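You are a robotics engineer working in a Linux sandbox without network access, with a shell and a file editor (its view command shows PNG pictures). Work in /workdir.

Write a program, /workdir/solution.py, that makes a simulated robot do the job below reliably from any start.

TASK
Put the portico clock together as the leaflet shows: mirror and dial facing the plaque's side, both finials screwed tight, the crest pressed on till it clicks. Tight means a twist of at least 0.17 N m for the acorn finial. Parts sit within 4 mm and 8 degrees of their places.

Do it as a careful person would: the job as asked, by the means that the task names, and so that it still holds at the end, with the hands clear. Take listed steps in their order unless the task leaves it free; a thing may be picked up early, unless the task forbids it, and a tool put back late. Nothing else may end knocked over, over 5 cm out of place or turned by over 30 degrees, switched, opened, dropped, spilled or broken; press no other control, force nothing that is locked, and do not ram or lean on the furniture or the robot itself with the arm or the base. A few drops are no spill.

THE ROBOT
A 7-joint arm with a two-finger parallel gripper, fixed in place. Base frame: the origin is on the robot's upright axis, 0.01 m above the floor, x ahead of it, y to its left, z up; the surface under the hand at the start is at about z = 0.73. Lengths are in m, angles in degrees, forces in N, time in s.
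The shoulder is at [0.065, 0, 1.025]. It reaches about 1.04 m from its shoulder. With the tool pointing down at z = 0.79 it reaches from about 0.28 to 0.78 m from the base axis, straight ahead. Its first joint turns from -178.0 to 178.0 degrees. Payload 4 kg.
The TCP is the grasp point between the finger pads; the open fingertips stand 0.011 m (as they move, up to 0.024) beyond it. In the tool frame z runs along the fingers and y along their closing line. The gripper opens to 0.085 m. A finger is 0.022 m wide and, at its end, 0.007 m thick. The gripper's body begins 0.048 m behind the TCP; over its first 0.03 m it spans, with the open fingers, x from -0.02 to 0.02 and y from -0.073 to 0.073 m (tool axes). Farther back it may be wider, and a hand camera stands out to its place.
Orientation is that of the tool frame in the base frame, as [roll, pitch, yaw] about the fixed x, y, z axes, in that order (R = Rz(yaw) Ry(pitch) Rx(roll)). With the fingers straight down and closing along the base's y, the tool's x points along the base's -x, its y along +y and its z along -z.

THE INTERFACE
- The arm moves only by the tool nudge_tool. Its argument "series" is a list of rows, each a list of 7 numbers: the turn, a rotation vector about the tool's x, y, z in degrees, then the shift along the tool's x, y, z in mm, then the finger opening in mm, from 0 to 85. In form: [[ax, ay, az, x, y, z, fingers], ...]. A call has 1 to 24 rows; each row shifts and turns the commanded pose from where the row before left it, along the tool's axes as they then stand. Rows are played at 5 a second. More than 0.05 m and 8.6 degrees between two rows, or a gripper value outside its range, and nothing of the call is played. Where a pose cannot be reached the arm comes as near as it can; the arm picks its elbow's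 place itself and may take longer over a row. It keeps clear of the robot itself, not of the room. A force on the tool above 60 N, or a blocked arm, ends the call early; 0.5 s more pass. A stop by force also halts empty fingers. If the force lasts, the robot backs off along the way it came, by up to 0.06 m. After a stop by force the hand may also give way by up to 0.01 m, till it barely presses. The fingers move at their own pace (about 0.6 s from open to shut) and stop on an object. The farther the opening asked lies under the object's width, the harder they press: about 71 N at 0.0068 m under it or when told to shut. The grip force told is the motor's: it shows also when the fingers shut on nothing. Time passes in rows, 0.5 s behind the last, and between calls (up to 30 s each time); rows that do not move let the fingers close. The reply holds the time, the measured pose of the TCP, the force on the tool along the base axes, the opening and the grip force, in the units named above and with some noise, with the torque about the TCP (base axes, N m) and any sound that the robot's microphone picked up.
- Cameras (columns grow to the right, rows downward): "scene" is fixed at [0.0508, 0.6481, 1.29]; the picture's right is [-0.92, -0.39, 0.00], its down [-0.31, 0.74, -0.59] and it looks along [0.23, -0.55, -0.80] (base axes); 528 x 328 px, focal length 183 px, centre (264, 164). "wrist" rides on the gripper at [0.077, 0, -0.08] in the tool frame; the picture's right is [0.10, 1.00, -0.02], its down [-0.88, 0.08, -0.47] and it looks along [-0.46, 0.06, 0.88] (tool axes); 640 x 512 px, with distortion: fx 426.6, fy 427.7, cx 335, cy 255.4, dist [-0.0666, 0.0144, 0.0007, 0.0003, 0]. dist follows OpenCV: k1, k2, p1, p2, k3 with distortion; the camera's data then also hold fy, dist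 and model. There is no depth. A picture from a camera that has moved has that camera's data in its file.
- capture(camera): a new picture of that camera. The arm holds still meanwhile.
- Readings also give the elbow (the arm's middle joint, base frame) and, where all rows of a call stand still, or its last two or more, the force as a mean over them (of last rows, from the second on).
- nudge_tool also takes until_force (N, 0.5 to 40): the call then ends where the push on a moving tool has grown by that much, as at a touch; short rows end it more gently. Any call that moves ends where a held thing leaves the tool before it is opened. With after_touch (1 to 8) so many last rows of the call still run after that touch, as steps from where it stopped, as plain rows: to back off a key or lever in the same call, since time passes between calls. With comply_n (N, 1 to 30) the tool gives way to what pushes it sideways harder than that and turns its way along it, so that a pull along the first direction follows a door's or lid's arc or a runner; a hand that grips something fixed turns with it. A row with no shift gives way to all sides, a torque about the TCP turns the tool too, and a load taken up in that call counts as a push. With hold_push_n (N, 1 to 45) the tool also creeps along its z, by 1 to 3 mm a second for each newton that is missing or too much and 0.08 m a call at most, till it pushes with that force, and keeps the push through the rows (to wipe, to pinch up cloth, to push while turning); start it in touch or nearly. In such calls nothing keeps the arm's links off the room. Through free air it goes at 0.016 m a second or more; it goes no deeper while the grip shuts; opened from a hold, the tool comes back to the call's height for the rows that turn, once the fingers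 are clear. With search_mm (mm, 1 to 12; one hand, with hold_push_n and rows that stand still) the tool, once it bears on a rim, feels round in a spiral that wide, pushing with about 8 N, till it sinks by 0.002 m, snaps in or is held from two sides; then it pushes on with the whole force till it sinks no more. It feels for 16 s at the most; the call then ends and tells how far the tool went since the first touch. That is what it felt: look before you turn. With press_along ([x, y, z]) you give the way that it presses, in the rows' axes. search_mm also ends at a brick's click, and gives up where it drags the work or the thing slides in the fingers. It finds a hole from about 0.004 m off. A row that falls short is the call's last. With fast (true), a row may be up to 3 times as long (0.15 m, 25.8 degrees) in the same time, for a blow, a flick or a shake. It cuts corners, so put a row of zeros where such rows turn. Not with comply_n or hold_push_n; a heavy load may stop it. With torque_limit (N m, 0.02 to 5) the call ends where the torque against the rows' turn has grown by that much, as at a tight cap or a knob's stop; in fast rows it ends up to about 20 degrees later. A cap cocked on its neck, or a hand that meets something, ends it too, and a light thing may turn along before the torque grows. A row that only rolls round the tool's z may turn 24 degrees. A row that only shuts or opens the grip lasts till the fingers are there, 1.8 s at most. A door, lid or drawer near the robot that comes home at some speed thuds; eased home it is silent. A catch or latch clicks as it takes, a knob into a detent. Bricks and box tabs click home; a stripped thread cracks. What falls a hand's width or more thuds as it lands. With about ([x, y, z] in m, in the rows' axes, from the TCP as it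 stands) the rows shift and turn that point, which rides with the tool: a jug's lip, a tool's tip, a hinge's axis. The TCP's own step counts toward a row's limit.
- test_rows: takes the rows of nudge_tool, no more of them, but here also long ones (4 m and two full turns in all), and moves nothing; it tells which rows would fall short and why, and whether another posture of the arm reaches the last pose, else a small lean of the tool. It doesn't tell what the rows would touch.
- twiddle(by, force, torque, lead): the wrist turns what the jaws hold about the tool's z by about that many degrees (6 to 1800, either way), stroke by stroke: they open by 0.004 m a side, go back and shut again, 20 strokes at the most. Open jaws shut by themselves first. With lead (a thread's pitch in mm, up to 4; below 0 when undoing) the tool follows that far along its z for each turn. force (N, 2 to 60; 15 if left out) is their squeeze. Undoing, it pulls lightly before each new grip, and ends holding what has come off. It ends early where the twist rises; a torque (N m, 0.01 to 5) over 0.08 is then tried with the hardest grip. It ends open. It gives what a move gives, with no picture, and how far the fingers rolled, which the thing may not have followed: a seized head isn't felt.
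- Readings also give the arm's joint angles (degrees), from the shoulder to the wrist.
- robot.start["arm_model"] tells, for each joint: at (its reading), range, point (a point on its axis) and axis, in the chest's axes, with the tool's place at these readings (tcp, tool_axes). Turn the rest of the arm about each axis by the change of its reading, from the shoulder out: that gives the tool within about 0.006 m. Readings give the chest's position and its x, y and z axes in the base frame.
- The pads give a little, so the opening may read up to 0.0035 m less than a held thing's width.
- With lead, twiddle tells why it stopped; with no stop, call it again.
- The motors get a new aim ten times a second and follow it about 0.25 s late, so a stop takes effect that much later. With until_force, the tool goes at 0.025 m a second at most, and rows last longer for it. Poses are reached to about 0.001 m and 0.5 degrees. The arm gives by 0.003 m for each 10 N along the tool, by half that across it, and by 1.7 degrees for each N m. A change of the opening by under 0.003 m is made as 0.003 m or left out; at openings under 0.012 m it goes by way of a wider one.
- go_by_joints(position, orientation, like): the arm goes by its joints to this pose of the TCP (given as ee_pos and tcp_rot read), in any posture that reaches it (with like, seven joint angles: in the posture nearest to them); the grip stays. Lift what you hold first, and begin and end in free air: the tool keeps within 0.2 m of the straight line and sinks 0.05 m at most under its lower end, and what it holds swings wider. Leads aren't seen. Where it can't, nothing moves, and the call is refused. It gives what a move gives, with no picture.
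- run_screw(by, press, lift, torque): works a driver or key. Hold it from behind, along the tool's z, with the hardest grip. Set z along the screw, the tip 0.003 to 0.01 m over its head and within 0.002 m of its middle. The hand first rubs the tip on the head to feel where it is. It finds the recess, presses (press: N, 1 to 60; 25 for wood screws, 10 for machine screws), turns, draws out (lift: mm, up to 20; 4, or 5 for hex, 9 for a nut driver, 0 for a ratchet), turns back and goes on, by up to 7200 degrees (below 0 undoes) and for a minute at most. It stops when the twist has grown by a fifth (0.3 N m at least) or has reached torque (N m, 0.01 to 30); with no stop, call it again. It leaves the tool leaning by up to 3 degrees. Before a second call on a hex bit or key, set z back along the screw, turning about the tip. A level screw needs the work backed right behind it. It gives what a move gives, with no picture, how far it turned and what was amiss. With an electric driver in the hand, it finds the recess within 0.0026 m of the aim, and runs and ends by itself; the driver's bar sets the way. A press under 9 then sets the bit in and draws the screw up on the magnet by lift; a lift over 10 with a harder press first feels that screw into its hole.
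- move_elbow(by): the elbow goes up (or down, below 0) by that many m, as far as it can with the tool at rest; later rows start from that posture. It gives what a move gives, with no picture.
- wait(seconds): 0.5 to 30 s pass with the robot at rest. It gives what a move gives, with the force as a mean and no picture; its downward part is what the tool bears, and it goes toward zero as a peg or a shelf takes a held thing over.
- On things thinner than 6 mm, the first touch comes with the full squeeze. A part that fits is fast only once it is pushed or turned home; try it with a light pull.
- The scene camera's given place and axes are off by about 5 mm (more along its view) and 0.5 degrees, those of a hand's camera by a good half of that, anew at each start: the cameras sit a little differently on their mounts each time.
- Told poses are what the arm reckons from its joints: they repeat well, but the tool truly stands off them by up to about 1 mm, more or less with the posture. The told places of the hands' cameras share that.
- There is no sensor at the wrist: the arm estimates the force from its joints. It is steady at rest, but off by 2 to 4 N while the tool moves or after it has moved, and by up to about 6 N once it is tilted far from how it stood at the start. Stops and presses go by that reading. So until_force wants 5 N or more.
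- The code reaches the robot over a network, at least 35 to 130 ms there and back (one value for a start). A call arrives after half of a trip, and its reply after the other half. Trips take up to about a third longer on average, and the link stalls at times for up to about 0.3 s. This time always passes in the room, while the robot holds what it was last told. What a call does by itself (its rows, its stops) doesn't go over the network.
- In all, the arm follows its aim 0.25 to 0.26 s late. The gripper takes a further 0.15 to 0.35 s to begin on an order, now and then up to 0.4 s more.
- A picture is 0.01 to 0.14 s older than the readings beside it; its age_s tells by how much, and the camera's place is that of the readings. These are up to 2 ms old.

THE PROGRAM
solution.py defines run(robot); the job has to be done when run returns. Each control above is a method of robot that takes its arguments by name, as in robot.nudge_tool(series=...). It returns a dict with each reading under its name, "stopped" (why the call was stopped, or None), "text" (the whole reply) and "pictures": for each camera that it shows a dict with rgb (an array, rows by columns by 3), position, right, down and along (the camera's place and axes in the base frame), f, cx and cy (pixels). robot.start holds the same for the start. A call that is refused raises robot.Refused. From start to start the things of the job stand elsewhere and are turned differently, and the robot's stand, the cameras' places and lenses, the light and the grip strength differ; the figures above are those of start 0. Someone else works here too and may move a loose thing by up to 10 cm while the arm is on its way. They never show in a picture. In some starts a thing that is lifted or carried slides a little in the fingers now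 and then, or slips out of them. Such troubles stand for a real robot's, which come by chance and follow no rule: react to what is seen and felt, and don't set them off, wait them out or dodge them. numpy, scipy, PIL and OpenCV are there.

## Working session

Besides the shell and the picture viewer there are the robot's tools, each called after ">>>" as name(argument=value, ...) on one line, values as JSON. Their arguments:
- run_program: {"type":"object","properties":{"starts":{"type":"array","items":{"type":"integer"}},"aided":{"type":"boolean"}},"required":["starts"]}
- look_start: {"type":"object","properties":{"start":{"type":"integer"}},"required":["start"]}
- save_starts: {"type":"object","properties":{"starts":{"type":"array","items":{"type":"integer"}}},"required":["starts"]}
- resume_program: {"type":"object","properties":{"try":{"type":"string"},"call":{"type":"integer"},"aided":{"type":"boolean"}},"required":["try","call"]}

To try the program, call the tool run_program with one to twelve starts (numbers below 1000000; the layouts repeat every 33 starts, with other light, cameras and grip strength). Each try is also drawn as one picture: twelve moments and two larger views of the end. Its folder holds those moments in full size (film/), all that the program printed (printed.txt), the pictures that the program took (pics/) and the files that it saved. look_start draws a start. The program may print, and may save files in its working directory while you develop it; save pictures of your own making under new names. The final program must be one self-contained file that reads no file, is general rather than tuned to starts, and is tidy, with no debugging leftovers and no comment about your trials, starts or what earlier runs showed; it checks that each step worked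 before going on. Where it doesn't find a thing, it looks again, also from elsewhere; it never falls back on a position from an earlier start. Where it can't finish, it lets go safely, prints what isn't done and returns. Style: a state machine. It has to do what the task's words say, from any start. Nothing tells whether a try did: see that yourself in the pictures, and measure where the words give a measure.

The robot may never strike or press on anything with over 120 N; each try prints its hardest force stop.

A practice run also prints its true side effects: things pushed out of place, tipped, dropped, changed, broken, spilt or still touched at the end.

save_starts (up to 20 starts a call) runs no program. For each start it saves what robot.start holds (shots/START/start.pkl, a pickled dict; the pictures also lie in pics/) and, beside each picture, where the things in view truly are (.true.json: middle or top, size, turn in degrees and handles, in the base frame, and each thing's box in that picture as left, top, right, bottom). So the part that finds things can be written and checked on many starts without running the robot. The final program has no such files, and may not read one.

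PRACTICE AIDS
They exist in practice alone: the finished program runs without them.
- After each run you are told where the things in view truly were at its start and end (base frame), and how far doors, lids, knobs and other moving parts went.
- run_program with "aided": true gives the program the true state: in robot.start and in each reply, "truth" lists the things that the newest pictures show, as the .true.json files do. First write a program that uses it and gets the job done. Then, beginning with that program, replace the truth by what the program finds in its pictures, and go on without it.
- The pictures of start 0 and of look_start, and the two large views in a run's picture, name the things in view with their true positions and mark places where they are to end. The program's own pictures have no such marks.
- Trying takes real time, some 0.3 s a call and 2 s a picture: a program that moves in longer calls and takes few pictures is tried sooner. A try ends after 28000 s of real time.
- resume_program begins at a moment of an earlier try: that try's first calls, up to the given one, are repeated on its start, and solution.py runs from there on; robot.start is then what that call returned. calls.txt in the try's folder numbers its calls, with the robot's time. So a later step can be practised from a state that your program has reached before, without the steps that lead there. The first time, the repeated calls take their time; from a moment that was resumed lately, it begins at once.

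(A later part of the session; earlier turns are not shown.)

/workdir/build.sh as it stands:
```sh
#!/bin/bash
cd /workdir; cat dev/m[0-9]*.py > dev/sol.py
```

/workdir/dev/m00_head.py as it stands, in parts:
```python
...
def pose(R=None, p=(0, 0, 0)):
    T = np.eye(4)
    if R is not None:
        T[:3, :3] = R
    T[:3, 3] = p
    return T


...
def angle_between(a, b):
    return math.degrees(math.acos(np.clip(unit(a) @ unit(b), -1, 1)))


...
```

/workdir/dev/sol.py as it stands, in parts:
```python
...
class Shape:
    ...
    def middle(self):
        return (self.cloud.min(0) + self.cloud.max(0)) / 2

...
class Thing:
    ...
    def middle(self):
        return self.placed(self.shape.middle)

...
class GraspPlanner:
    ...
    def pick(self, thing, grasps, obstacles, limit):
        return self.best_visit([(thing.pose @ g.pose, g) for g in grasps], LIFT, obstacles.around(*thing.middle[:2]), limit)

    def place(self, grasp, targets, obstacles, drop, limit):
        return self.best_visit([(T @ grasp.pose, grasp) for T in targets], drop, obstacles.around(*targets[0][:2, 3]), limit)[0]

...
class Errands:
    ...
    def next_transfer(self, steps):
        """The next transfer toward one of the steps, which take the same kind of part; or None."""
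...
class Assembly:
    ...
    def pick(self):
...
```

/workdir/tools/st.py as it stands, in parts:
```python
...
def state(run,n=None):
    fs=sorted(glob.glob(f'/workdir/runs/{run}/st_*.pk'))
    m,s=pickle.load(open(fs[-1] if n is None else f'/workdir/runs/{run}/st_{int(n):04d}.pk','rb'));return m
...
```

```bash
cd /workdir && cat dev/m52*.py dev/m60*.py
```

```text
# ------------------------------------------------------------------------------------------------
# Choosing grasps
# ------------------------------------------------------------------------------------------------
@dataclass(frozen=True)
class Hold:
    """Two opposite patches of a part that the pads can press on (mm)."""

    width: float
    heights: tuple
    half_breadth: float = 2
    turns: tuple = None  # of the closing line about the part's axis; None for any
    aims: tuple = None  # (across, height) of good places for the pads; None for the middle
    cost: float = 0
    on_ledge: bool = False  # whether the fingertips have to stay above the patches' lower edge


ACROSS, ALONG = (0, 180), (90, 270)
HOLDS = {
    "plinth": [Hold(20.6, (31, 43.8), turns=tuple(range(15, 360, 30)), on_ledge=True)],
    "mirror": [Hold(6, (0, 108), 40, ACROSS, ((0, 94), (24, 94), (-24, 94))),
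               Hold(80, (0, 108), 3, ALONG, ((0, 96),), cost=4)],
    "urn": [Hold(26.6, (32, 42))],
    "base": [Hold(35.5, (0, 9))],
    "column": [Hold(23.6, (0, 80), aims=((0, 66), (0, 72), (0, 48)))],
    "capital": [Hold(33, (7.5, 16), 16, ACROSS + ALONG)],
    "bridge": [Hold(24.6, (13, 27), 16, ACROSS, on_ledge=True),
               Hold(32.8, (13, 27), 12, ALONG, cost=0.3, on_ledge=True),
               Hold(56, (0, 13), 40, ACROSS, cost=1)],
    "finial": [Hold(23.6, (0, 13)), Hold(23.6, (2.5, 13), on_ledge=True)],
    "drum": [Hold(35.5, (30, 90), 20, ACROSS, ((0, 72),)), Hold(18.4, (95, 107), cost=2, on_ledge=True),
             Hold(75.5, (52, 62), 17, ALONG, cost=3)],
    "crest": [Hold(22.8, (22, 32))],
}
TIP_CLEARANCE = 1.5 * MM
LIFT = 30 * MM
HOVER = 14 * MM


@dataclass(eq=False)
class Grasp:
    """The tool's pose in a part's frame, and the part's width there."""

    pose: np.ndarray
    width: float


def pad_place(thing, hold, aim, lean, floors):
    """The tool's pose on a hold that closes along y, backed off the floors, and its cost."""
    R = rot(EY, 180 + lean)
    reach = finger_reach(hold.width * thing.scale * MM)
    tip = np.array([aim[0], 0, aim[1]]) * thing.scale * MM + 10 * MM * R[:, 2]
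    for up, level in floors * 2:
        tip = tip + up * max(0, level + TIP_CLEARANCE - tip @ up + 11 * MM * abs(R[:, 0] @ up))
    x, z = np.meshgrid(np.arange(-hold.half_breadth, hold.half_breadth + 1), np.arange(*hold.heights) + 0.5)
    patch = (np.c_[x.ravel(), 0 * x.ravel(), z.ravel()] * thing.scale * MM - tip) @ R
    covered = patch[(abs(patch[:, 0]) < 10.5 * MM) & (patch[:, 2] < -0.5 * MM) & (patch[:, 2] > -36 * MM)]
    if len(covered) < 14:
        return None, math.inf
    return pose(R, tip - reach * R[:, 2]), hold.cost + 25 / len(covered) + abs(aim[0]) / 30


@functools.lru_cache(64)
def grasp_families(thing, up_after, max_tilt):
    """Grasps, with their cost, in groups that differ only by a turn about the part's axis."""
    up_now, up_after = thing.pose[2, :3], np.array(up_after)
    families = []
    for hold in HOLDS[thing.kind]:
        turns = hold.turns or range(0, 360, 15)
        leaning = [up for up in (up_now, up_after) if abs(up[2]) < 0.95]
        if hold.turns is None and leaning:
            turns = [bearing(leaning[0]), bearing(leaning[0]) + 180]
        groups = [turns] if thing.kind in ROUND and not leaning else [[turn] for turn in turns]
        for group in groups:
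            spin = rot(UP, group[0])
            floors = [(unit(up @ spin * [1, 0, 1]), (thing.shape.hull @ up).min() * thing.scale)
                      for up in (up_now, up_after)]
            if max(abs(up @ spin[:, 1]) for up in (up_now, up_after)) > 0.5:
                continue
            if hold.on_ledge:
                floors.append((UP, hold.heights[0] * thing.scale * MM))
            for aim, lean in itertools.product(hold.aims or [(0, np.mean(hold.heights))], range(-180, 180, 5)):
                T, cost = pad_place(thing, hold, aim, lean, floors)
                if T is None:
                    continue
                tilts = [angle_between(-spin @ T[:3, 2], up) for up in (up_now, up_after)]
                if tilts[0] < 80 and tilts[1] < max_tilt:
                    grasps = tuple(Grasp(pose(rot(UP, turn)) @ T, hold.width * thing.scale * MM) for turn in group)
                    families.append((cost + sum(tilts) / 90 + (np.array(tilts) ** 2).sum() / 60 ** 2, grasps))
    return sorted(families, key=lambda family: family[0])


@dataclass(eq=False)
class Visit:
    """How the open hand comes to a pose at a part, or leaves it."""

    pose: np.ndarray
    standoff: np.ndarray
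    posture: np.ndarray
    opening: float
    cost: float


@dataclass(eq=False)
class Transfer:
    """A way to take a thing and bring it to a target pose."""

    thing: Thing
    grasp: Grasp
    pick: Visit
    place: Visit
    cost: float
    step: Step = None  # the step of the leaflet that it does, if any
    depth: float = 0  # how far the part may have to go down a rod or into a socket

    @property
    def target(self):
        return self.place.pose @ inv(self.grasp.pose)

    def undone(self):
        """The transfer that takes the thing back to where it came from."""
        grasp = Grasp(inv(self.thing.pose) @ self.pick.pose, self.grasp.width)
        return replace(self, grasp=grasp, place=self.pick, step=None, depth=LIFT - HOVER)


class GraspPlanner:
    def __init__(self, router):
        self.router, self.kinematics, self.strain = router, router.kinematics, router.kinematics.strain
        self.shunned = []  # tool poses that turned out hard to get to

    def visit(self, T, width, lift, obstacles, budget):
        """The best way to be at T, coming or going open and moving up by `lift` shut; or None."""
        postures = [q for q in self.kinematics.postures(T) if self.strain(q) < budget]
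        tips, body = obstacles.hand_height(T, width)
        if not postures or tips < 0.5 * MM or body < 4 * MM:
            return None
        q = min(postures, key=self.strain)
        effort = self.strain(q) + 1.5 * sum(np.less(gap(T, other), (30 * MM, 20)).all() for other in self.shunned)

        def way_out(shift):
            way = self.router.line(T, shifted(T, shift), q)
            return way if way and min(self.router.arm_room(way[end], obstacles) for end in (0, -1)) > 10 * MM else None

        def crowding(poses, opening, limit):
            worst = 0
            for station in poses:
                tips, body = obstacles.hand_room(station, opening)
                room = min(tips, body - 1.5 * MM)
                worst = max(worst, math.inf if room < 0.8 * MM else 5 * MM / min(room, 12 * MM) - 5 / 12)
                if worst >= limit:
                    return math.inf
            return worst

        if not way_out(lift * UP):
            return None
        budget -= effort
        carried = crowding([shifted(T, h * UP) for h in np.arange(0, lift, 12 * MM)], width, budget)
        best = None
        for spare, away in itertools.product((7, 4, 2.5), (-T[:3, 2], UP)) if carried < budget else ():
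            opening = min(width + 2 * spare * MM, WIDE)
            snug = 8 * MM / max(opening - width, 0.1 * MM) - 4 / 7
            way = way_out(50 * MM * away) if snug + carried < budget else None
            if way:
                cost = snug + max(carried, crowding([station for station, _ in way], opening, budget - snug))
                if cost < budget:
                    best, budget = Visit(T, *way[-1], opening, cost + effort), cost - 0.05
        return best

    def best_visit(self, options, lift, obstacles, budget):
        """The cheapest of the visits to (tool pose, grasp) options."""
        best = None, None
        for T, grasp in sorted(options, key=lambda o: min(map(self.strain, self.kinematics.postures(o[0])), default=9)):
            visit = self.visit(T, grasp.width, lift, obstacles, budget)
            if visit:
                best, budget = (visit, grasp), visit.cost - 0.05
        return best

    @functools.lru_cache(2000)
    def pick(self, thing, grasps, obstacles, limit):
        return self.best_visit([(thing.pose @ g.pose, g) for g in grasps], LIFT, obstacles.around(*thing.middle[:2]), limit)

    def place(self, grasp, targets, obstacles, drop, limit):
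        return self.best_visit([(T @ grasp.pose, grasp) for T in targets], drop, obstacles.around(*targets[0][:2, 3]), limit)[0]

    def transfer(self, thing, targets, obstacles, drop, limit, max_tilt=92):
        """The cheapest transfer to one of the targets, which differ by turns about the vertical."""
        best, budget = None, math.inf
        for cost, grasps in grasp_families(thing, tuple(targets[0][2, :3].round(4)), max_tilt):
            if cost >= budget:
                break
            pick, grasp = self.pick(thing, grasps, obstacles, limit)
            place = pick and self.place(grasp, targets, obstacles, drop, min(limit, budget - cost - pick.cost))
            if place:
                best = Transfer(thing, grasp, pick, place, cost + pick.cost + place.cost)
                budget = best.cost - 0.15
        return best


# ------------------------------------------------------------------------------------------------
# What the robot believes to be on the table
# ------------------------------------------------------------------------------------------------
TABLE_ABOUT = 0.74
SURVEY_HEIGHT = 0.35
CLOSE_LOOK, WIDE_LOOK = 0.19, 0.36
# The shares of their edges that pictures have to bear out.
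CLOCK_SUPPORT, PART_SUPPORT = 0.36, 0.4
# Arcs about the shoulder: radius, first and last bearing, and the tool's outward lean and roll.
SURVEY_ARCS = ((0.46, 80, -8, 0, -90), (0.58, 8, 100, 5, 90), (0.76, 95, 0, 32, 150))


def around(point, radius):
    return point + radius * np.array([heading(angle) for angle in range(0, 360, 30)])


def hand_axes(direction, lean, roll, toward=0):
    """The tool pointing down, leaned `toward` degrees aside of the outward direction, and rolled."""
    return rot(heading(direction + toward - 90), lean) @ rot(UP, direction) @ rot(EY, 180) @ rot(UP, roll)


def sits(part, place):
    """Whether a part is in its place, with something to spare."""
    off = inv(place) @ part.pose
    turn = 0 if part.kind in ROUND else bearing(off[:3, 0])
    turn = (turn + 45) % 90 - 45 if part.kind == "capital" else turn
    return norm(off[:3, 3]) < 3 * MM and math.hypot(angle_between(off[:3, 2], UP), turn) < 6.5


class Scene:
    def __init__(self, arm, kinds):
        self.arm, self.kinematics, self.router = arm, arm.kinematics, Router(arm)
        self.camera = Camera(arm.robot.start["pictures"]["wrist"], arm.pose)
        self.table = TABLE_ABOUT
        self.palette = self.surroundings = self.clock = self.load = None
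        self.things, self.missing, self.clock_lost = [], list(kinds), False

    @property
    def everything(self):
        return [self.clock] + self.things

    @property
    def parts(self):
        return [thing for thing in self.things if thing.kind not in HOLDERS]

    def others(self, *left_out):
        return [thing for thing in self.everything if thing not in left_out]

    def obstacles(self, *left_out):
        if self.clock is None:
            return Obstacles(9 * UP[None], self.table + 0.2)
        clouds = [thing.cloud for thing in self.others(*left_out)]
        return Obstacles(np.concatenate([self.surroundings.clutter(self.everything), *clouds]), self.table)

    def remove(self, thing):
        """Forget a loose part. The table is bare where it stood, but the bridge may have hidden its rest."""
        self.things.remove(thing)
        if thing.kind != "bridge":
            self.surroundings.bare |= self.surroundings.under(self.surroundings.on_table([thing])) & self.surroundings.extent

    @property
    def burden(self):
        return self.load.held.cloud if self.load else None

    def travel(self, goal, posture=None):
        legs = self.router.plan(goal, self.obstacles(), self.burden, posture)
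        if legs is None:
            raise Obstruction("no clear way leads there")
        self.router.drive(legs, laden=bool(self.load))

    def back_away(self):
        """Take the empty hand a little way back or up, whichever has more room."""
        arm, obstacles = self.arm, self.obstacles()
        inward = -heading(bearing(arm.aim[:3, 3] - self.kinematics.shoulder))
        ways = [self.router.line(arm.aim, shifted(arm.aim, 50 * MM * away), arm.joints, slack=6)
                for away in (UP, -arm.aim[:3, 2], unit(UP + inward))]
        way = max(filter(None, ways), key=lambda way: sum(self.router.room(s, obstacles, None) for s in way), default=None)
        if way and arm.aim[2, 3] < self.table + 0.4:
            arm.follow([way[-1][0]], step=5 * MM, until_force=15)

    def snap(self):
        view = View(self.arm.robot.capture(camera="wrist")["pictures"]["wrist"], self.camera, self.arm.width)
        if self.load:
            self.load.follow_slip(view, self.everything)
            view.held = [self.load.held.moved(view.tool)]
        return view

    def look(self, thing, count, distance):
        """Take pictures of a thing from different sides."""
        obstacles, views = self.obstacles(), []
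        spot = apply(self.camera.mount, distance * unit([0, -0.17, 1]))
        direction = bearing(thing.middle - self.kinematics.shoulder)
        options = []
        for (lean, toward), roll in itertools.product(
                [(0, 0), *itertools.product((20, 40), (0, 50, -50, 100, -100)), (60, 0)], range(-150, 151, 30)):
            R = hand_axes(direction, lean, roll, toward)
            T = pose(R, thing.middle - R @ spot)
            eye, corners = apply(T, self.camera.mount[:3, 3]), thing.placed(thing.shape.hull)
            for q in [q for q in self.kinematics.postures(T) if abs(q[4]) < 80 and q[5] > 15]:
                hidden = np.mean(np.any([np.zeros(len(corners), bool)] + [
                    other.hides(corners, eye) for other in self.others(thing)], axis=0))
                face_on = abs(unit(eye - thing.middle) @ thing.pose[:3, 1]) * (thing.kind in ("mirror", "drum"))
                options.append((self.kinematics.strain(q) + 4 * hidden - 4 * face_on, T, q, eye))

        def cost(option):
            base, _, q, eye = option
            repeats = sum(max(0, 55 - angle_between(eye - thing.middle, view.eye - thing.middle)) for view in views)
            return base + repeats / 12 + abs(q - self.arm.joints).max() / 120

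        while len(views) < count and options:
            options.sort(key=cost)
            _, T, q, _ = options.pop(0)
            roomy = self.router.room((T, q), obstacles, self.burden) > GOOD_MARGIN
            legs = roomy and self.router.plan(T, obstacles, self.burden, q)
            if legs:
                self.router.drive(legs, laden=bool(self.load))
                views.append(self.snap())
        return views

    def find(self, kinds, views, known, region, hints=()):
        low, high = region.min(0) - 0.05, region.max(0) + 0.05
        top = max([self.table + 0.2] + [hint.cloud[:, 2].max() + 0.025 for hint in hints])
        volume = Volume(self.palette, views, (*low[:2], self.table - 0.025), np.r_[high[:2], top], known)
        scale = self.clock.scale if self.clock else 1.0
        return Finder(self.palette, views, hints).find(kinds, scale, volume, self.table, region, known)

    def overview(self, shift):
        """Pictures of the whole table; `shift` (0 to 1) moves the standpoints."""
        views = []
        for radius, first, last, lean, roll in SURVEY_ARCS:
            for direction in np.linspace(first, last, 6) + 18 * (shift - round(shift)):
                place = self.kinematics.shoulder * [1, 1, 0] + (radius - 0.04 * shift) * heading(direction)
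                self.travel(pose(hand_axes(direction, lean, roll), place + (TABLE_ABOUT + SURVEY_HEIGHT) * UP))
                views.append(self.snap())
        return views

    def measure_plinth(self, views):
        """Find the plinth; close views of it settle the camera's mount, the table's height and the scale."""
        self.camera.calibrate(views)
        self.palette = Palette(views)
        self.surroundings = Surroundings(self.palette, views, self.table)
        found = self.find(["plinth"], views, [], self.surroundings.top)
        if not found:
            raise Trouble("the plinth isn't to be seen")
        self.clock = found[0]
        self.surroundings.carve(views, found)
        close = self.look(self.clock, 5, 0.3)
        self.camera.calibrate(views + close)
        self.clock, _ = fit(self.clock, close + best_views(self.clock, views, [], 4), [],
                            [5 * MM] * 3 + [0, 0, 0.05, 0.02])
        self.table = self.clock.pose[2, 3]
        return close

    def survey(self, shift):
        """Look over the whole table for the clock and the loose parts, and map what is in the way."""
        views = self.overview(shift)
        if self.clock is None:
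            views += self.measure_plinth(views)
        else:
            self.find_clock(views)
        self.surroundings = Surroundings(self.palette, views, self.table)
        hints, self.missing, self.things = self.things, self.missing + [part.kind for part in self.parts], []
        self.discover(views, self.surroundings.top, hints, HOLDERS)
        if self.missing:  # parts beside others stand out once those are known
            self.discover(views, self.surroundings.top, hints)
        self.surroundings.carve(views, self.everything)

    def discover(self, views, region, hints, holders=()):
        """Add the missing parts that the pictures show in a region, and return them."""
        found = self.find([*self.missing, *holders], views, self.everything, region, hints)
        self.things[:0] = found
        for thing in found:
            if thing.kind in self.missing:
                self.missing.remove(thing.kind)
        return found

    def track_clock(self, views, guesses=()):
        """Follow the clock's small shifts; tell whether the pictures bear it out, or show too little to tell."""
        others = self.things
        if sum(len(outline.points) for outline in outlines(self.clock, views, others, 3)) < 100:
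            log("clock hidden")  #DEV
            return True
        clock, support = max((fit(guess, best_views(guess, views, others, 5) or views, others,
                                  [2 * MM, 2 * MM, 0, 0, 0, 0.03, 0], 12) for guess in (self.clock, *guesses)),
                             key=lambda fitted: fitted[1])
        log("clock", np.round(support, 2), show(inv(self.clock.pose) @ clock.pose))  #DEV
        if support > CLOCK_SUPPORT:
            self.clock = clock
        return support > CLOCK_SUPPORT

    def find_clock(self, views):
        """Find the clock, also if it has been shifted or turned a good deal."""
        guesses = [varied(self.clock, [0, 0, 0, 0, 0, turn, 0]) for turn in (-0.2, -0.1, 0.1, 0.2)]
        for found in self.find(["plinth"], views, [], around(self.clock.middle, 0.25), [self.clock]) if views else ():
            turn = bearing(found.pose[:3, 0]) + 180 * (gap(found.pose, self.clock.pose)[1] > 90)
            guesses.append(self.clock.at(pose(rot(UP, turn), (*found.pose[:2, 3], self.table))))
        self.clock_lost = not self.track_clock(views, guesses)
        if self.clock_lost:
            raise Trouble("the clock isn't to be seen where it stood")

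    def shows(self, thing, view, others):
        """Whether a picture has the thing's colours in its place, or shows too little of that place to tell."""
        points = thing.placed(thing.shape.hull)
        seen = in_sight(points, view, others) & (norm(points - view.eye) < 0.45)
        seen[seen] = ~view.finger_mask[tuple(view.project(points[seen]).round().astype(int).T[::-1])]
        return seen.mean() < 0.8 or self.palette.likeness(thing, [view], others)[0] > 0.12

    def renew(self, thing, distances):
        """Look for a loose part near its old place, from each of the distances till it is found.

        Returns what was found and the last pictures."""
        hints = [thing, varied(thing, [0, 0, 0, 0, 0, math.pi, 0])]
        views = self.look(thing, 2, distances[0])
        self.remove(thing)
        self.missing.append(thing.kind)
        found = self.discover(views, around(thing.middle, distances[0] * 0.7), hints) if views else []
        for distance in distances[1:]:
            if not any(new.kind == thing.kind for new in found):
                views = self.look(thing, 3, distance)
                found += self.discover(views, around(thing.middle, distance * 0.7), hints) if views else []
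        return found, views

    def locate(self, thing):
        """Look at a loose part, and for any neighbour that is gone; return it if it lay about as expected."""
        found, views = self.renew(thing, (CLOSE_LOOK + thing.radius, WIDE_LOOK))
        self.review(views, found)
        return next((new for new in found if new.kind == thing.kind and norm(new.middle - thing.middle) < 0.04), None)

    def review(self, views, certain):
        """Look for the parts that the pictures should show and don't."""
        if views:
            self.surroundings.see(views)
        for part in self.parts:
            best = best_views(part, views, self.others(part), 2)
            if part not in certain and best and not any(self.shows(part, view, self.others(part)) for view in best):
                log("GONE", part.kind)  #DEV
                self.renew(part, (WIDE_LOOK,))

    def after_fall(self, part):
        """Look for a missing part around where it came down, and for what it may have hit."""
        part = part.rested(part.up, self.table)
        views = self.look(part, 3, WIDE_LOOK)
        if views:
            self.track_clock(views)
            self.review(views, self.discover(views, around(part.middle, 0.7 * WIDE_LOOK), [part]))

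    def glimpse(self, part, seat):
        """Whether a picture from where the hand stands shows a part in its seat on the clock."""
        view = self.snap()
        if not self.track_clock([view]):
            return False
        place = self.clock.pose @ seat
        seen, support = fit(part.at(place), [view], self.others(part), [MM, MM, 0, 0, 0, 0.1, 0], 12)
        log("glimpse", show(inv(place) @ seen.pose), round(support, 2))  #DEV
        return support > PART_SUPPORT and sits(seen, place)

    def inspect(self, part, seat):
        """Look from several sides at a part that should be in its seat; return it if it is in or over it."""
        views = self.look(part, 3, CLOSE_LOOK + part.radius)
        if not self.track_clock(views):
            self.find_clock(self.look(self.clock, 3, WIDE_LOOK))
        place = self.clock.pose @ seat
        guesses = [part.at(place @ pose(rot(UP, turn), rise * MM * UP))
                   for rise in (0, 5, 10, 15) for turn in ((0, 30, 60) if part.kind == "capital" else (0,))]
        seen, support = max((fit(guess, views, self.others(part), [3 * MM] * 3 + [0.1] * 3 + [0]) for guess in guesses),
                            key=lambda fitted: fitted[1])
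        log("inspect", show(inv(place) @ seen.pose), round(support, 2))  #DEV
        self.things.remove(part)
        if support > PART_SUPPORT:
            self.things.insert(0, seen)
            return seen
        self.missing.append(part.kind)
        self.after_fall(part)
        return None
```

```bash
cd /workdir && cat dev/m62*.py dev/m64*.py dev/devlog.py dev/devrun.py dev/stub.py; cat S.sh Z.sh
```

```text
# ------------------------------------------------------------------------------------------------
# The part in the hand
# ------------------------------------------------------------------------------------------------
class Load:
    """A gripped part. `held` is how it sits in the tool's frame, `seen` how it appears to the camera there."""

    def __init__(self, thing, grasp, view, others):
        closing = view.tool[:3, 1]
        squaring = np.cross(thing.pose[:3, :3] @ grasp.pose[:3, 1], closing)
        thing = varied(thing, [0, 0, 0, *squaring, 0])
        thing = thing.at(shifted(thing.pose, -(inv(view.tool) @ thing.pose @ grasp.pose)[1, 3] * closing))
        fitted, _ = refit(thing, view, others, MM)
        log("load planar", ((fitted.middle - thing.middle) @ view.tool[:3, :3] / MM).round(1), round(_, 2))  #DEV
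        self.edge_on = grasp.width < 10 * MM  # the camera then can't tell a shift from a swing
        seen, self.support = self.sighted(fitted, view, others)
        thing, seen = (thing, thing) if self.edge_on else (fitted, seen)
        self.held, self.seen = thing.moved(inv(view.tool)), seen.moved(inv(view.tool))

    @staticmethod
    def sighted(guess, view, others):
        return fit(guess, [view], others, [2 * MM, 0.5 * MM, 2 * MM, 0, 0.1, 0, 0], 8, view.tool[:3, :3])

    def follow_slip(self, view, others):
        """Take up how the part has sunk or swung in the fingers since it was gripped."""
        before = self.seen.moved(view.tool)
        now, support = before, 0
        for drop in np.arange(0, 13, 3) * MM:
            sunk, better = fit(before.moved(pose(None, -drop * UP)), [view], others, [0, 0, 3 * MM, 0, 0, 0, 0])
            if better > support + 0.04:
                now, support = sunk, better
        swings = [varied(now, [0, 0, 0, 0, turn, 0, 0], view.tool[:3, :3]) for turn in (0, -0.15, 0.15)]
        swung, better = max((self.sighted(guess, view, others) for guess in swings), key=lambda fitted: fitted[1])
        log("slip", round((now.middle - before.middle)[2] / MM, 1), round(support, 2), "|", show(pose(swung.pose[:3, :3] @ before.pose[:3, :3].T, swung.middle - before.middle)), round(better, 2), "was", round(self.support, 2))  #DEV
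        if self.edge_on:
            now, support = now if support > 0.8 * self.support else before, max(support, better)
        elif better > support + 0.08:
            now, support = swung, better
        self.support = support
        if norm(now.cloud - before.cloud).max() > MM:
            slip = inv(view.tool) @ now.pose @ inv(self.seen.pose)
            self.held, self.seen = self.held.moved(slip), self.seen.moved(slip)


# ------------------------------------------------------------------------------------------------
# Deciding what to move next
# ------------------------------------------------------------------------------------------------
# How far from the shoulder the rods and the plinth's middle may stand for all steps to be in reach.
ROD_REACH, MIDDLE_REACH = 0.66, 0.645
MAX_TILT = {"finial": 1, "crest": 46}
# How costly a visit may be: a comfortable one, and one that is taken for want of a better.
LIMITS = (3.5, 12)


class Errands:
    """Plans transfers: onto the clock, to a spot for a new grasp, or out of the way."""

    def __init__(self, scene):
        self.scene, self.kinematics, self.planner = scene, scene.kinematics, GraspPlanner(scene.router)
        self.berth = None

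    def next_transfer(self, steps):
        """The next transfer toward one of the steps, which take the same kind of part; or None."""
        scene, fallback = self.scene, None
        if not scene.clock.seats and self.overreach(scene.clock) > 0:
            return self.bring_plinth_near()
        self.berth = None
        for part in scene.parts:
            transfer = self.next_for(part, steps) if part.kind == steps[0].kind else None
            if transfer and transfer.step:
                return transfer
            fallback = fallback or transfer
        return fallback

    def adjusted(self, transfer, T, grasp_pose):
        """The transfer ending at a new tool pose, after the part has slipped or the clock has shifted."""
        grasp = Grasp(grasp_pose, transfer.grasp.width)
        place = self.planner.place(grasp, [T @ inv(grasp_pose)], self.scene.obstacles(), transfer.depth + HOVER, LIMITS[1])
        if place is None:
            raise Trouble("the hand has no room at the part's place as it holds it now")
        return replace(transfer, grasp=grasp, place=place)

    def next_for(self, thing, steps):
        """The next transfer on a part's way to one of the steps, or None."""
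        steps = sorted(steps, key=lambda step: norm(self.seats(step)[0][:3, 3] - thing.middle))
        for limit, step in itertools.product(LIMITS, steps):
            upright = thing.at(np.eye(4))
            access = functools.partial(self.access, upright, step, limit=limit)
            if access(self.scene.obstacles(thing)):
                transfer = self.unblocked(thing, functools.partial(self.toward, thing, step, limit=limit))
            else:
                transfer = self.unblocked(thing, access)
            if transfer:
                return transfer
        return None

    def unblocked(self, thing, plan, waiting=()):
        """What `plan` finds among the obstacles, or else a transfer that takes a part out of its way."""
        scene, waiting = self.scene, (*waiting, thing)
        transfer = plan(scene.obstacles(thing))
        movable = [other for other in scene.parts if other not in waiting]
        while not transfer and movable and len(waiting) < 3:
            wish = plan(scene.obstacles(thing, *movable))
            if not wish:
                break
            blocker = min(movable, key=functools.partial(self.room_beside, wish))
            if self.room_beside(wish, blocker) >= Obstacles.FAR:
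                break
            transfer = self.away(blocker, waiting)
            movable.remove(blocker)
        return transfer

    def room_beside(self, transfer, other):
        obstacles = Obstacles(other.cloud, 0)
        return min(min(*obstacles.hand_room(T, visit.opening), obstacles.arm_room(T, *self.kinematics.forward(visit.posture)[1:]))
                   for visit in (transfer.pick, transfer.place) if visit for T in (visit.pose, visit.standoff))

    def seats(self, step):
        clock = self.scene.clock
        return [clock.pose @ pose(rot(UP, turn), np.array(step.seat) * MM * clock.scale) for turn in step.turns]

    def access(self, thing, step, obstacles, limit):
        """The second half of a transfer: some way to put the part in its place."""
        for cost, (grasp, *_) in grasp_families(thing, (0, 0, 1), MAX_TILT.get(thing.kind, 92)):
            place = self.planner.place(grasp, self.seats(step), obstacles, step.depth * thing.scale + HOVER, limit)
            if place and min(obstacles.hand_height(shifted(grasp.pose, obstacles.table * UP), grasp.width)) > MM:
                return Transfer(thing, grasp, None, place, cost)
        return None

    def toward(self, thing, step, obstacles, limit, regrasps=2):
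        """The first transfer of the shortest chain that takes the part to its place."""
        direct = self.planner.transfer(thing, self.seats(step), obstacles, step.depth * thing.scale + HOVER,
                                       limit, MAX_TILT.get(thing.kind, 92))
        if direct:
            return replace(direct, step=step, depth=step.depth * thing.scale)
        for further, up, spot in itertools.product(range(regrasps), self.rests(thing), self.spots(thing) if regrasps else ()):
            first = self.set_down(thing, up, spot, obstacles, limit)
            if first and self.toward(thing.at(first.target).rested(up, spot[2]), step, obstacles, limit, further):
                return first
        return None

    @staticmethod
    def rests(thing):
        """The ways up to set a part down: those nearer to upright, but not on a peg, and last the present one."""
        spins = {"bridge": (0, 180), "mirror": (0,), "drum": (0,)}.get(thing.kind, range(0, 360, 90))
        if thing.kind in ROUND and abs(thing.up[2]) < 0.9:
            spins = [bearing(thing.up) - 90]
        ups = {tuple((rot(UP, spin) @ up).round(6)) for up in RESTS[thing.kind] for spin in spins
               if up[2] < 0.99 or thing.kind not in ("urn", "crest")}
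        present = min(ups, key=lambda up: angle_between(up, thing.up))
        nearer = [up for up in ups if angle_between(up, UP) < angle_between(present, UP) - 30]
        return [*sorted(nearer, key=lambda up: -up[2]), present]

    def spots(self, thing, shunned=()):
        """A few free places on the table within easy reach, the best first."""
        scene = self.scene
        breadth = min(thing.radius, 0.04) if thing.kind != "bridge" else thing.radius
        floor = scene.surroundings.floor(scene.everything)
        cells = scene.surroundings.centres((floor > breadth + 0.02)[None])
        taken = [scene.obstacles(thing).sparse] + [berth.cloud for berth in self.sweep(self.berth)]
        room = cKDTree(np.concatenate(taken)[:, :2]).query(cells[:, :2])[0] - breadth
        costs = 0.08 / room.clip(0.001, 0.14) + (abs(self.kinematics.outreach(cells) - 0.53) / 0.13) ** 4
        costs += norm(cells - thing.middle) + 0.02 / floor[floor > breadth + 0.02]
        for other in shunned:
            costs += 20 * (other.radius + 0.15 - norm((cells - other.middle)[:, :2])).clip(0)
        spots = []
        for i in np.argsort(costs):
            if room[i] > 0.015 and len(spots) < 4 and all(norm(cells[i] - spot) > 0.08 for spot in spots):
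                spots.append(cells[i])
        return [tuple(spot) for spot in spots]

    @functools.lru_cache(64)
    def set_down(self, thing, up, spot, obstacles, limit):
        """A transfer to a spot on the table; a lying part will point roughly at the robot.

        The hand can tip a part by little more than a right angle there: the part drops the rest of the way."""
        short = np.clip(angle_between(up, thing.up) - 90, 0, 12)
        resting = thing.at(pose(turning(rot(np.cross(up, thing.up), short) @ up, UP)))
        centred = shifted(resting.pose, -np.r_[resting.middle[:2], resting.bottom])
        inward = bearing(self.kinematics.shoulder - spot) - bearing(resting.pose[:3, 2])
        turns = range(-75, 76, 15) if abs(up[2]) < 0.99 else range(0, 360, 15)
        targets = [pose(rot(UP, inward + turn), spot) @ centred for turn in turns]
        return self.planner.transfer(thing, targets, obstacles, HOVER, limit)

    def away(self, thing, waiting):
        """A transfer that takes a part away from the clock and from the parts that wait for room."""
        def plan(obstacles):
            options = itertools.product(LIMITS, self.spots(thing, (self.scene.clock, *waiting)))
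            return next(filter(None, (self.set_down(thing, self.rests(thing)[-1], spot, obstacles, limit)
                                      for limit, spot in options)), None)

        return self.unblocked(thing, plan, waiting)

    def overreach(self, clock):
        """How much too far away the clock stands."""
        places = clock.placed(np.outer([-ROD_X, 0, ROD_X], EX) * MM)
        return max(self.kinematics.outreach(places) - [ROD_REACH, MIDDLE_REACH, ROD_REACH])

    def sweep(self, berth):
        clock = self.scene.clock
        return [] if berth is None else [clock.at(blend(clock.pose, berth, t)) for t in (0.33, 0.67, 1)]

    def in_the_way(self, berth):
        """The things that the plinth would come close to on its way to a berth."""
        def apart(clock, thing):
            return norm((abs(clock.local(thing.core[::5]))[:, :2] - clock.shape.solids[0].high[:2]).clip(0)).min()

        return [thing for thing in self.scene.things if norm(thing.middle - berth[:3, 3]) < 0.25 + thing.radius
                and min(apart(clock, thing) for clock in self.sweep(berth)) <= min(12 * MM, 0.9 * apart(self.scene.clock, thing))]

    def berths(self):
        """Places within reach to slide the plinth to, those with the least ado first."""
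        scene, clock, options = self.scene, self.scene.clock, []
        steps = np.arange(-0.16, 0.161, 0.01)
        for x, y, turn in itertools.product(steps, steps, (0, -9, 9, -18, 18, -27, 27)):
            berth = pose(rot(UP, turn) @ clock.pose[:3, :3], clock.pose[:3, 3] + [x, y, 0])
            if -0.03 < self.overreach(clock.at(berth)) < -6 * MM:
                options.append((math.hypot(x, y) / 0.03 + abs(turn) / 60, berth))
        floor, clear = scene.surroundings.floor(scene.everything), []
        for cost, berth in sorted(options, key=lambda option: option[0])[:150]:
            hit = self.in_the_way(berth)
            under = scene.surroundings.area(clock.at(berth).placed(clock.shape.hull))
            if np.mean(floor[under] > 0) > 0.98 and all(thing in scene.parts for thing in hit):
                clear.append((cost + len(hit), berth))
        return [berth for _, berth in sorted(clear, key=lambda option: option[0])]

    def slide(self, obstacles):
        """A transfer that draws the plinth to its berth by the urn's socket."""
        clock, best = self.scene.clock, None
        socket_place = pose(None, np.array([0, SOCKET_Y, 0]) * MM * clock.scale)
        own = clock.cloud[norm((clock.cloud - (clock.pose @ socket_place)[:3, 3])[:, :2]) > 25 * MM]
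        for cost, (grasp,) in grasp_families(clock, (0, 0, 1), 35):
            grasp = Grasp(socket_place @ grasp.pose, grasp.width)
            pick = self.planner.place(grasp, [clock.pose], obstacles.plus(own), 0, LIMITS[1])
            place = pick and self.planner.place(
                grasp, [self.berth], obstacles.plus(apply(self.berth @ inv(clock.pose), own)), 0, LIMITS[1])
            if place and self.scene.router.line(pick.pose, place.pose, pick.posture):
                transfer = Transfer(clock, grasp, pick, place, cost + pick.cost + place.cost)
                best = transfer if best is None or transfer.cost < best.cost else best
            if best and cost > best.cost - 0.5:
                break
        return best

    def bring_plinth_near(self):
        """The next transfer toward having the plinth within reach, or None."""
        for self.berth in [self.berth] * (self.berth is not None) + self.berths()[:12:3]:
            blockers = self.in_the_way(self.berth)
            transfer = self.away(blockers[0], ()) if blockers else self.unblocked(self.scene.clock, self.slide)
            if transfer:
                return transfer
        return None


"""development wrapper: logs calls and keeps the pictures"""
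import pickle,time,numpy as np
import os
T0=time.time();F=None;LIMIT=int(open('/workdir/limit.txt').read())
def log(*a):
    global F
    if F is None: F=open('log.txt','w')
    print(*a,file=F,flush=True)
class Logged:
    def __init__(s,robot): s.r=robot;s.start=robot.start;s.Refused=robot.Refused;s.n=0;s.last=robot.start;s.truth=robot.start.get('truth');s.vf=open('views.pk','wb');s.npic=0
    def __getattr__(s,name):
        def f(**k):
            if s.n>1300 or time.time()-T0>LIMIT or os.path.exists('/workdir/STOP'): log('GUARD');raise RuntimeError('dev guard: too long')
            try: r=getattr(s.r,name)(**k)
            except s.Refused as e: log('  REFUSED',name,e); raise
            s.n+=1
            if 'truth' in r: s.truth=r['truth']
            if name=='capture':
                pickle.dump((s.n,{a:b for a,b in r['pictures'][k['camera']].items() if a!='rgb'},{a:b for a,b in s.last.items() if a not in('pictures','truth')},r.get('truth')),s.vf);s.vf.flush()
                log(f'  #{s.n} capture v{s.npic}');s.npic+=1
            elif 'ee_pos' in r:
                s.last=r
                skip=('time_s','ee_pos','tcp_rot','contact_force','moment','grip_width','grasp_force','joint angles','elbow','joints allow','chest','mean force')
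                extra=' | '.join(l for l in r['text'].split('\n') if not l.startswith(skip))
                o={a:(np.round(b,2).tolist()) for a,b in k.items() if a not in('series','position','orientation','like')}
                log(f"  #{s.n} {name[:5]}{len(k.get('series',[])) or ''} {o or ''} t{r['time_s']}/{time.time()-T0:.0f} p{r['ee_pos']} F{r.get('mean force',r['contact_force'])} M{r['moment'][2]} w{r['grip_width']*1000:.1f}/{r['grasp_force']:.0f} q{np.round(r['joint angles']).astype(int).tolist()} {extra}".replace(', ',','))
            return r
        return f
def show(E):
    from scipy.spatial.transform import Rotation
    return str(np.r_[E[:3,3]*1e3,Rotation.from_matrix(E[:3,:3]).as_rotvec(degrees=True)].round(1).tolist()).replace(' ','')

ROBOT=[None]
NAMES={'clock plinth':'plinth','round column base':'base','alabaster column':'column','square capital':'capital','clock bridge':'bridge','clock mirror':'mirror','blue urn':'urn','clock drum':'drum','acorn finial':'finial','pine cone crest':'crest'}
def compare(thing):
    """log believed middle minus true centre"""
    import sol
    if thing is None or not ROBOT[0].truth: return
    m=thing.placed(sol.SHAPES[thing.kind].middle-(thing.kind=='plinth')*np.array([0,0,.00285]))
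    c=[t for t in ROBOT[0].truth if NAMES.get(t['name'])==thing.kind]
    if c:
        t=min(c,key=lambda t:np.linalg.norm(m-t['centre']))
        log('   truth',thing.kind,((m-t['centre'])*1e3).round(1).tolist(),'tilt',round(sol.angle_between(thing.pose[:3,2],sol.UP),1),t['tilt'],'yaw',round(sol.bearing(thing.pose[:3,0]),1),t['yaw'],{k:v for k,v in t.items() if k not in('name','centre','size','yaw','tilt','box','foot_top_z')} or '')
def final(truth):
    pickle.dump(truth,open('final.pk','wb'))
from sol import *
import resource,devlog,pickle,os,traceback,time,sol
from devlog import *
def save(m,state,n):
    r,rep=m.arm.robot,m.arm.reply;m.arm.robot=None;m.arm.reply={k:v for k,v in rep.items() if k not in('pictures','truth')}
    pickle.dump((m,state.name),open(f'st_{n:04d}.pk','wb'));m.arm.robot=r
def run(robot):
    cv2.setNumThreads(1)
    try:
        import signal
        def alarm(*a): raise RuntimeError('dev alarm')
        signal.signal(signal.SIGALRM,alarm);signal.alarm(LIMIT+300)
    except Exception as e: log('no alarm',e)
    robot=Logged(robot);ROBOT[0]=robot
    sol.print=lambda *a:log('PRINT',*a) if not str(a[0]).split(':')[0].isupper() else None
    if robot.start['time_s']>0:
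        name,n,*rest=open('/workdir/resume.txt').read().split();robot.n=int(n)
        m,state=pickle.load(open(f'/workdir/runs/{name}/st_{int(n):04d}.pk','rb'));m.arm.robot=robot;robot.last=m.arm.reply;state=State[state]
        if rest:
            exec(open(rest[0]).read(),{**globals(),'m':m,'arm':m.arm,'scene':m.scene,'robot':robot});return
    else: m,state=Assembly(robot),State.SURVEY
    try:
        for _ in range(600):
            if state is State.DONE or time.time()-T0>LIMIT: break
            save(m,state,robot.n);log(f'== {state.name} @{robot.n} cpu{time.process_time():.0f} rss{resource.getrusage(0).ru_maxrss//1024}');state=m.advance(state)
        if robot.truth: robot.r.capture and final(robot.r.capture(camera='scene')['truth'])
    except Exception: log(traceback.format_exc());print(traceback.format_exc()[-300:])
    log('END',len(m.todo),'left; calls',robot.n,'sim',robot.last['time_s'],'real',round(time.time()-T0),'cpu',round(time.process_time()),'rss',resource.getrusage(0).ru_maxrss//1024)
    print(len(m.todo),'left')
import sys,os;os.environ['OMP_NUM_THREADS']=os.environ['OPENBLAS_NUM_THREADS']='1';sys.path.insert(0,'/workdir/dev')
from devrun import run
#!/bin/bash
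# short story of a run
for r in "$@"; do echo "--- $r"; grep -E '^(==|PLAN|TROUBLE|BLOCKED|STUCK|GONE|END|PRINT|GUARD|missing|inspect|found at|Traceback|[A-Za-z]*Error)|REFUSED|heard' /workdir/runs/$r/log.txt | awk '/^==/{at=$3;next} /^PLAN/{k=$2 $3 $4; if(k!=last){printf "%s", " " $2 ((index($3,$2)&&$4=="True,")?"":"<" $3 $5 ">")}; last=k; next} /heard/{printf " [%s%s]", $1, substr($0,index($0,"heard")+6,30);next} {last="";print "\n  " at, substr($0,1,150)}' | tr -d "'(" | grep -v '^$'; done
#!/bin/bash
# compact log between two calls: z, force, j7 only
awk -v a=$2 -v b=$3 '/^== /{n=substr($3,2)+0} n>=a&&n<=b' runs/$1/log.txt | sed -E "s/ p\[[^]]*,([0-9.]+)\]/ z\1/; s/q\[[^]]*,(-?[0-9]+)\]/j\1/; s/ t([0-9]+)[0-9.]*\/[0-9]+/ t\1/; s/'press_along': \[[^]]*\],?//; s/; the commanded pose is now the measured one//; s/'hold_push_n'/push/; s/'torque_limit'/tl/; s/'until_force'/uf/; s/ cpu.*//" | grep -v capture | cut -c1-${4:-200}
```

```bash
cd /workdir && ./build.sh && cat tools/st.py && cat tools/ed.py && ls runs/020_start134/st_* | tail -30 | tr '\n' ' '; free -m; df -h /workdir | tail -1
```

```text
from off import *
import time
def state(run,n=None):
    fs=sorted(glob.glob(f'/workdir/runs/{run}/st_*.pk'))
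    m,s=pickle.load(open(fs[-1] if n is None else f'/workdir/runs/{run}/st_{int(n):04d}.pk','rb'));return m
def views(run,m,a,b):
    cam,V=load(run,(a,b))
    for v in V: v.camera=m.scene.camera
    return V
def true_things(V,kind): return {tuple(t['centre']):t for v in V for t in v.truth or [] if SH.get(t['name'])==kind}
def sub(f,a,b):
    f='/workdir/dev/'+f if '/' not in f else f
    import glob;f=glob.glob(f+'*')[0] if not f.endswith('.py') else f
    s=open(f).read();assert s.count(a)==1,(f,s.count(a),a);open(f,'w').write(s.replace(a,b))
runs/020_start134/st_0265.pk runs/020_start134/st_0266.pk runs/020_start134/st_0271.pk runs/020_start134/st_0277.pk runs/020_start134/st_0278.pk runs/020_start134/st_0280.pk runs/020_start134/st_0285.pk runs/020_start134/st_0287.pk runs/020_start134/st_0288.pk runs/020_start134/st_0292.pk runs/020_start134/st_0298.pk runs/020_start134/st_0299.pk runs/020_start134/st_0302.pk runs/020_start134/st_0307.pk runs/020_start134/st_0309.pk runs/020_start134/st_0310.pk runs/020_start134/st_0315.pk runs/020_start134/st_0320.pk runs/020_start134/st_0358.pk runs/020_start134/st_0363.pk runs/020_start134/st_0368.pk runs/020_start134/st_0408.pk runs/020_start134/st_0413.pk runs/020_start134/st_0420.pk runs/020_start134/st_0460.pk runs/020_start134/st_0465.pk runs/020_start134/st_0470.pk runs/020_start134/st_0509.pk runs/020_start134/st_0514.pk runs/020_start134/st_0521.pk                total        used        free      shared  buff/cache   available
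Mem:            3984         357        3406          13         459        3626
Swap:              0           0           0
/dev/vda        252G  6.0G   76G   8% /
```

```bash
cd /workdir/tools && cat > t2.py <<'E'
from st import *
import sys
for run,n in (('020_start134',320),('020_start135',701),('020_start142',393),('020_start146',383)):
    try: m=state(run,n)
    except Exception as e: print(run,e);continue
    steps=[s for s in m.todo if s.kind==m.todo[0].kind]
    t=time.time();tr=m.errands.next_transfer(steps)
    print(run,steps[0].kind,[(p.kind,round(p.tilt),p.middle.round(3).tolist()) for p in m.scene.parts if p.kind==steps[0].kind], tr and (tr.thing.kind,bool(tr.step),round(tr.cost,1),round(angle_between(tr.pick.pose[:3,2],-UP)),round(angle_between(tr.place.pose[:3,2],-UP)),round(tr.thing.at(tr.target).tilt)),round(time.time()-t,1))
E
python t2.py 2>&1 | tail
```

```text
020_start134 finial [('finial', 102, [0.661, 0.149, 0.756]), ('finial', 102, [0.601, 0.51, 0.756])] ('finial', False, np.float64(3.3), 32, 58, 12) 1.9
020_start135 finial [('finial', 102, [0.481, 0.251, 0.759])] ('finial', False, np.float64(3.6), 37, 53, 12) 1.0
020_start142 finial [('finial', 102, [0.237, 0.512, 0.761])] ('finial', False, np.float64(0.5), 2, 2, 102) 1.5
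020_start146 finial [('finial', 102, [0.45, 0.587, 0.743])] ('finial', False, np.float64(1.1), 13, 13, 102) 2.1
```

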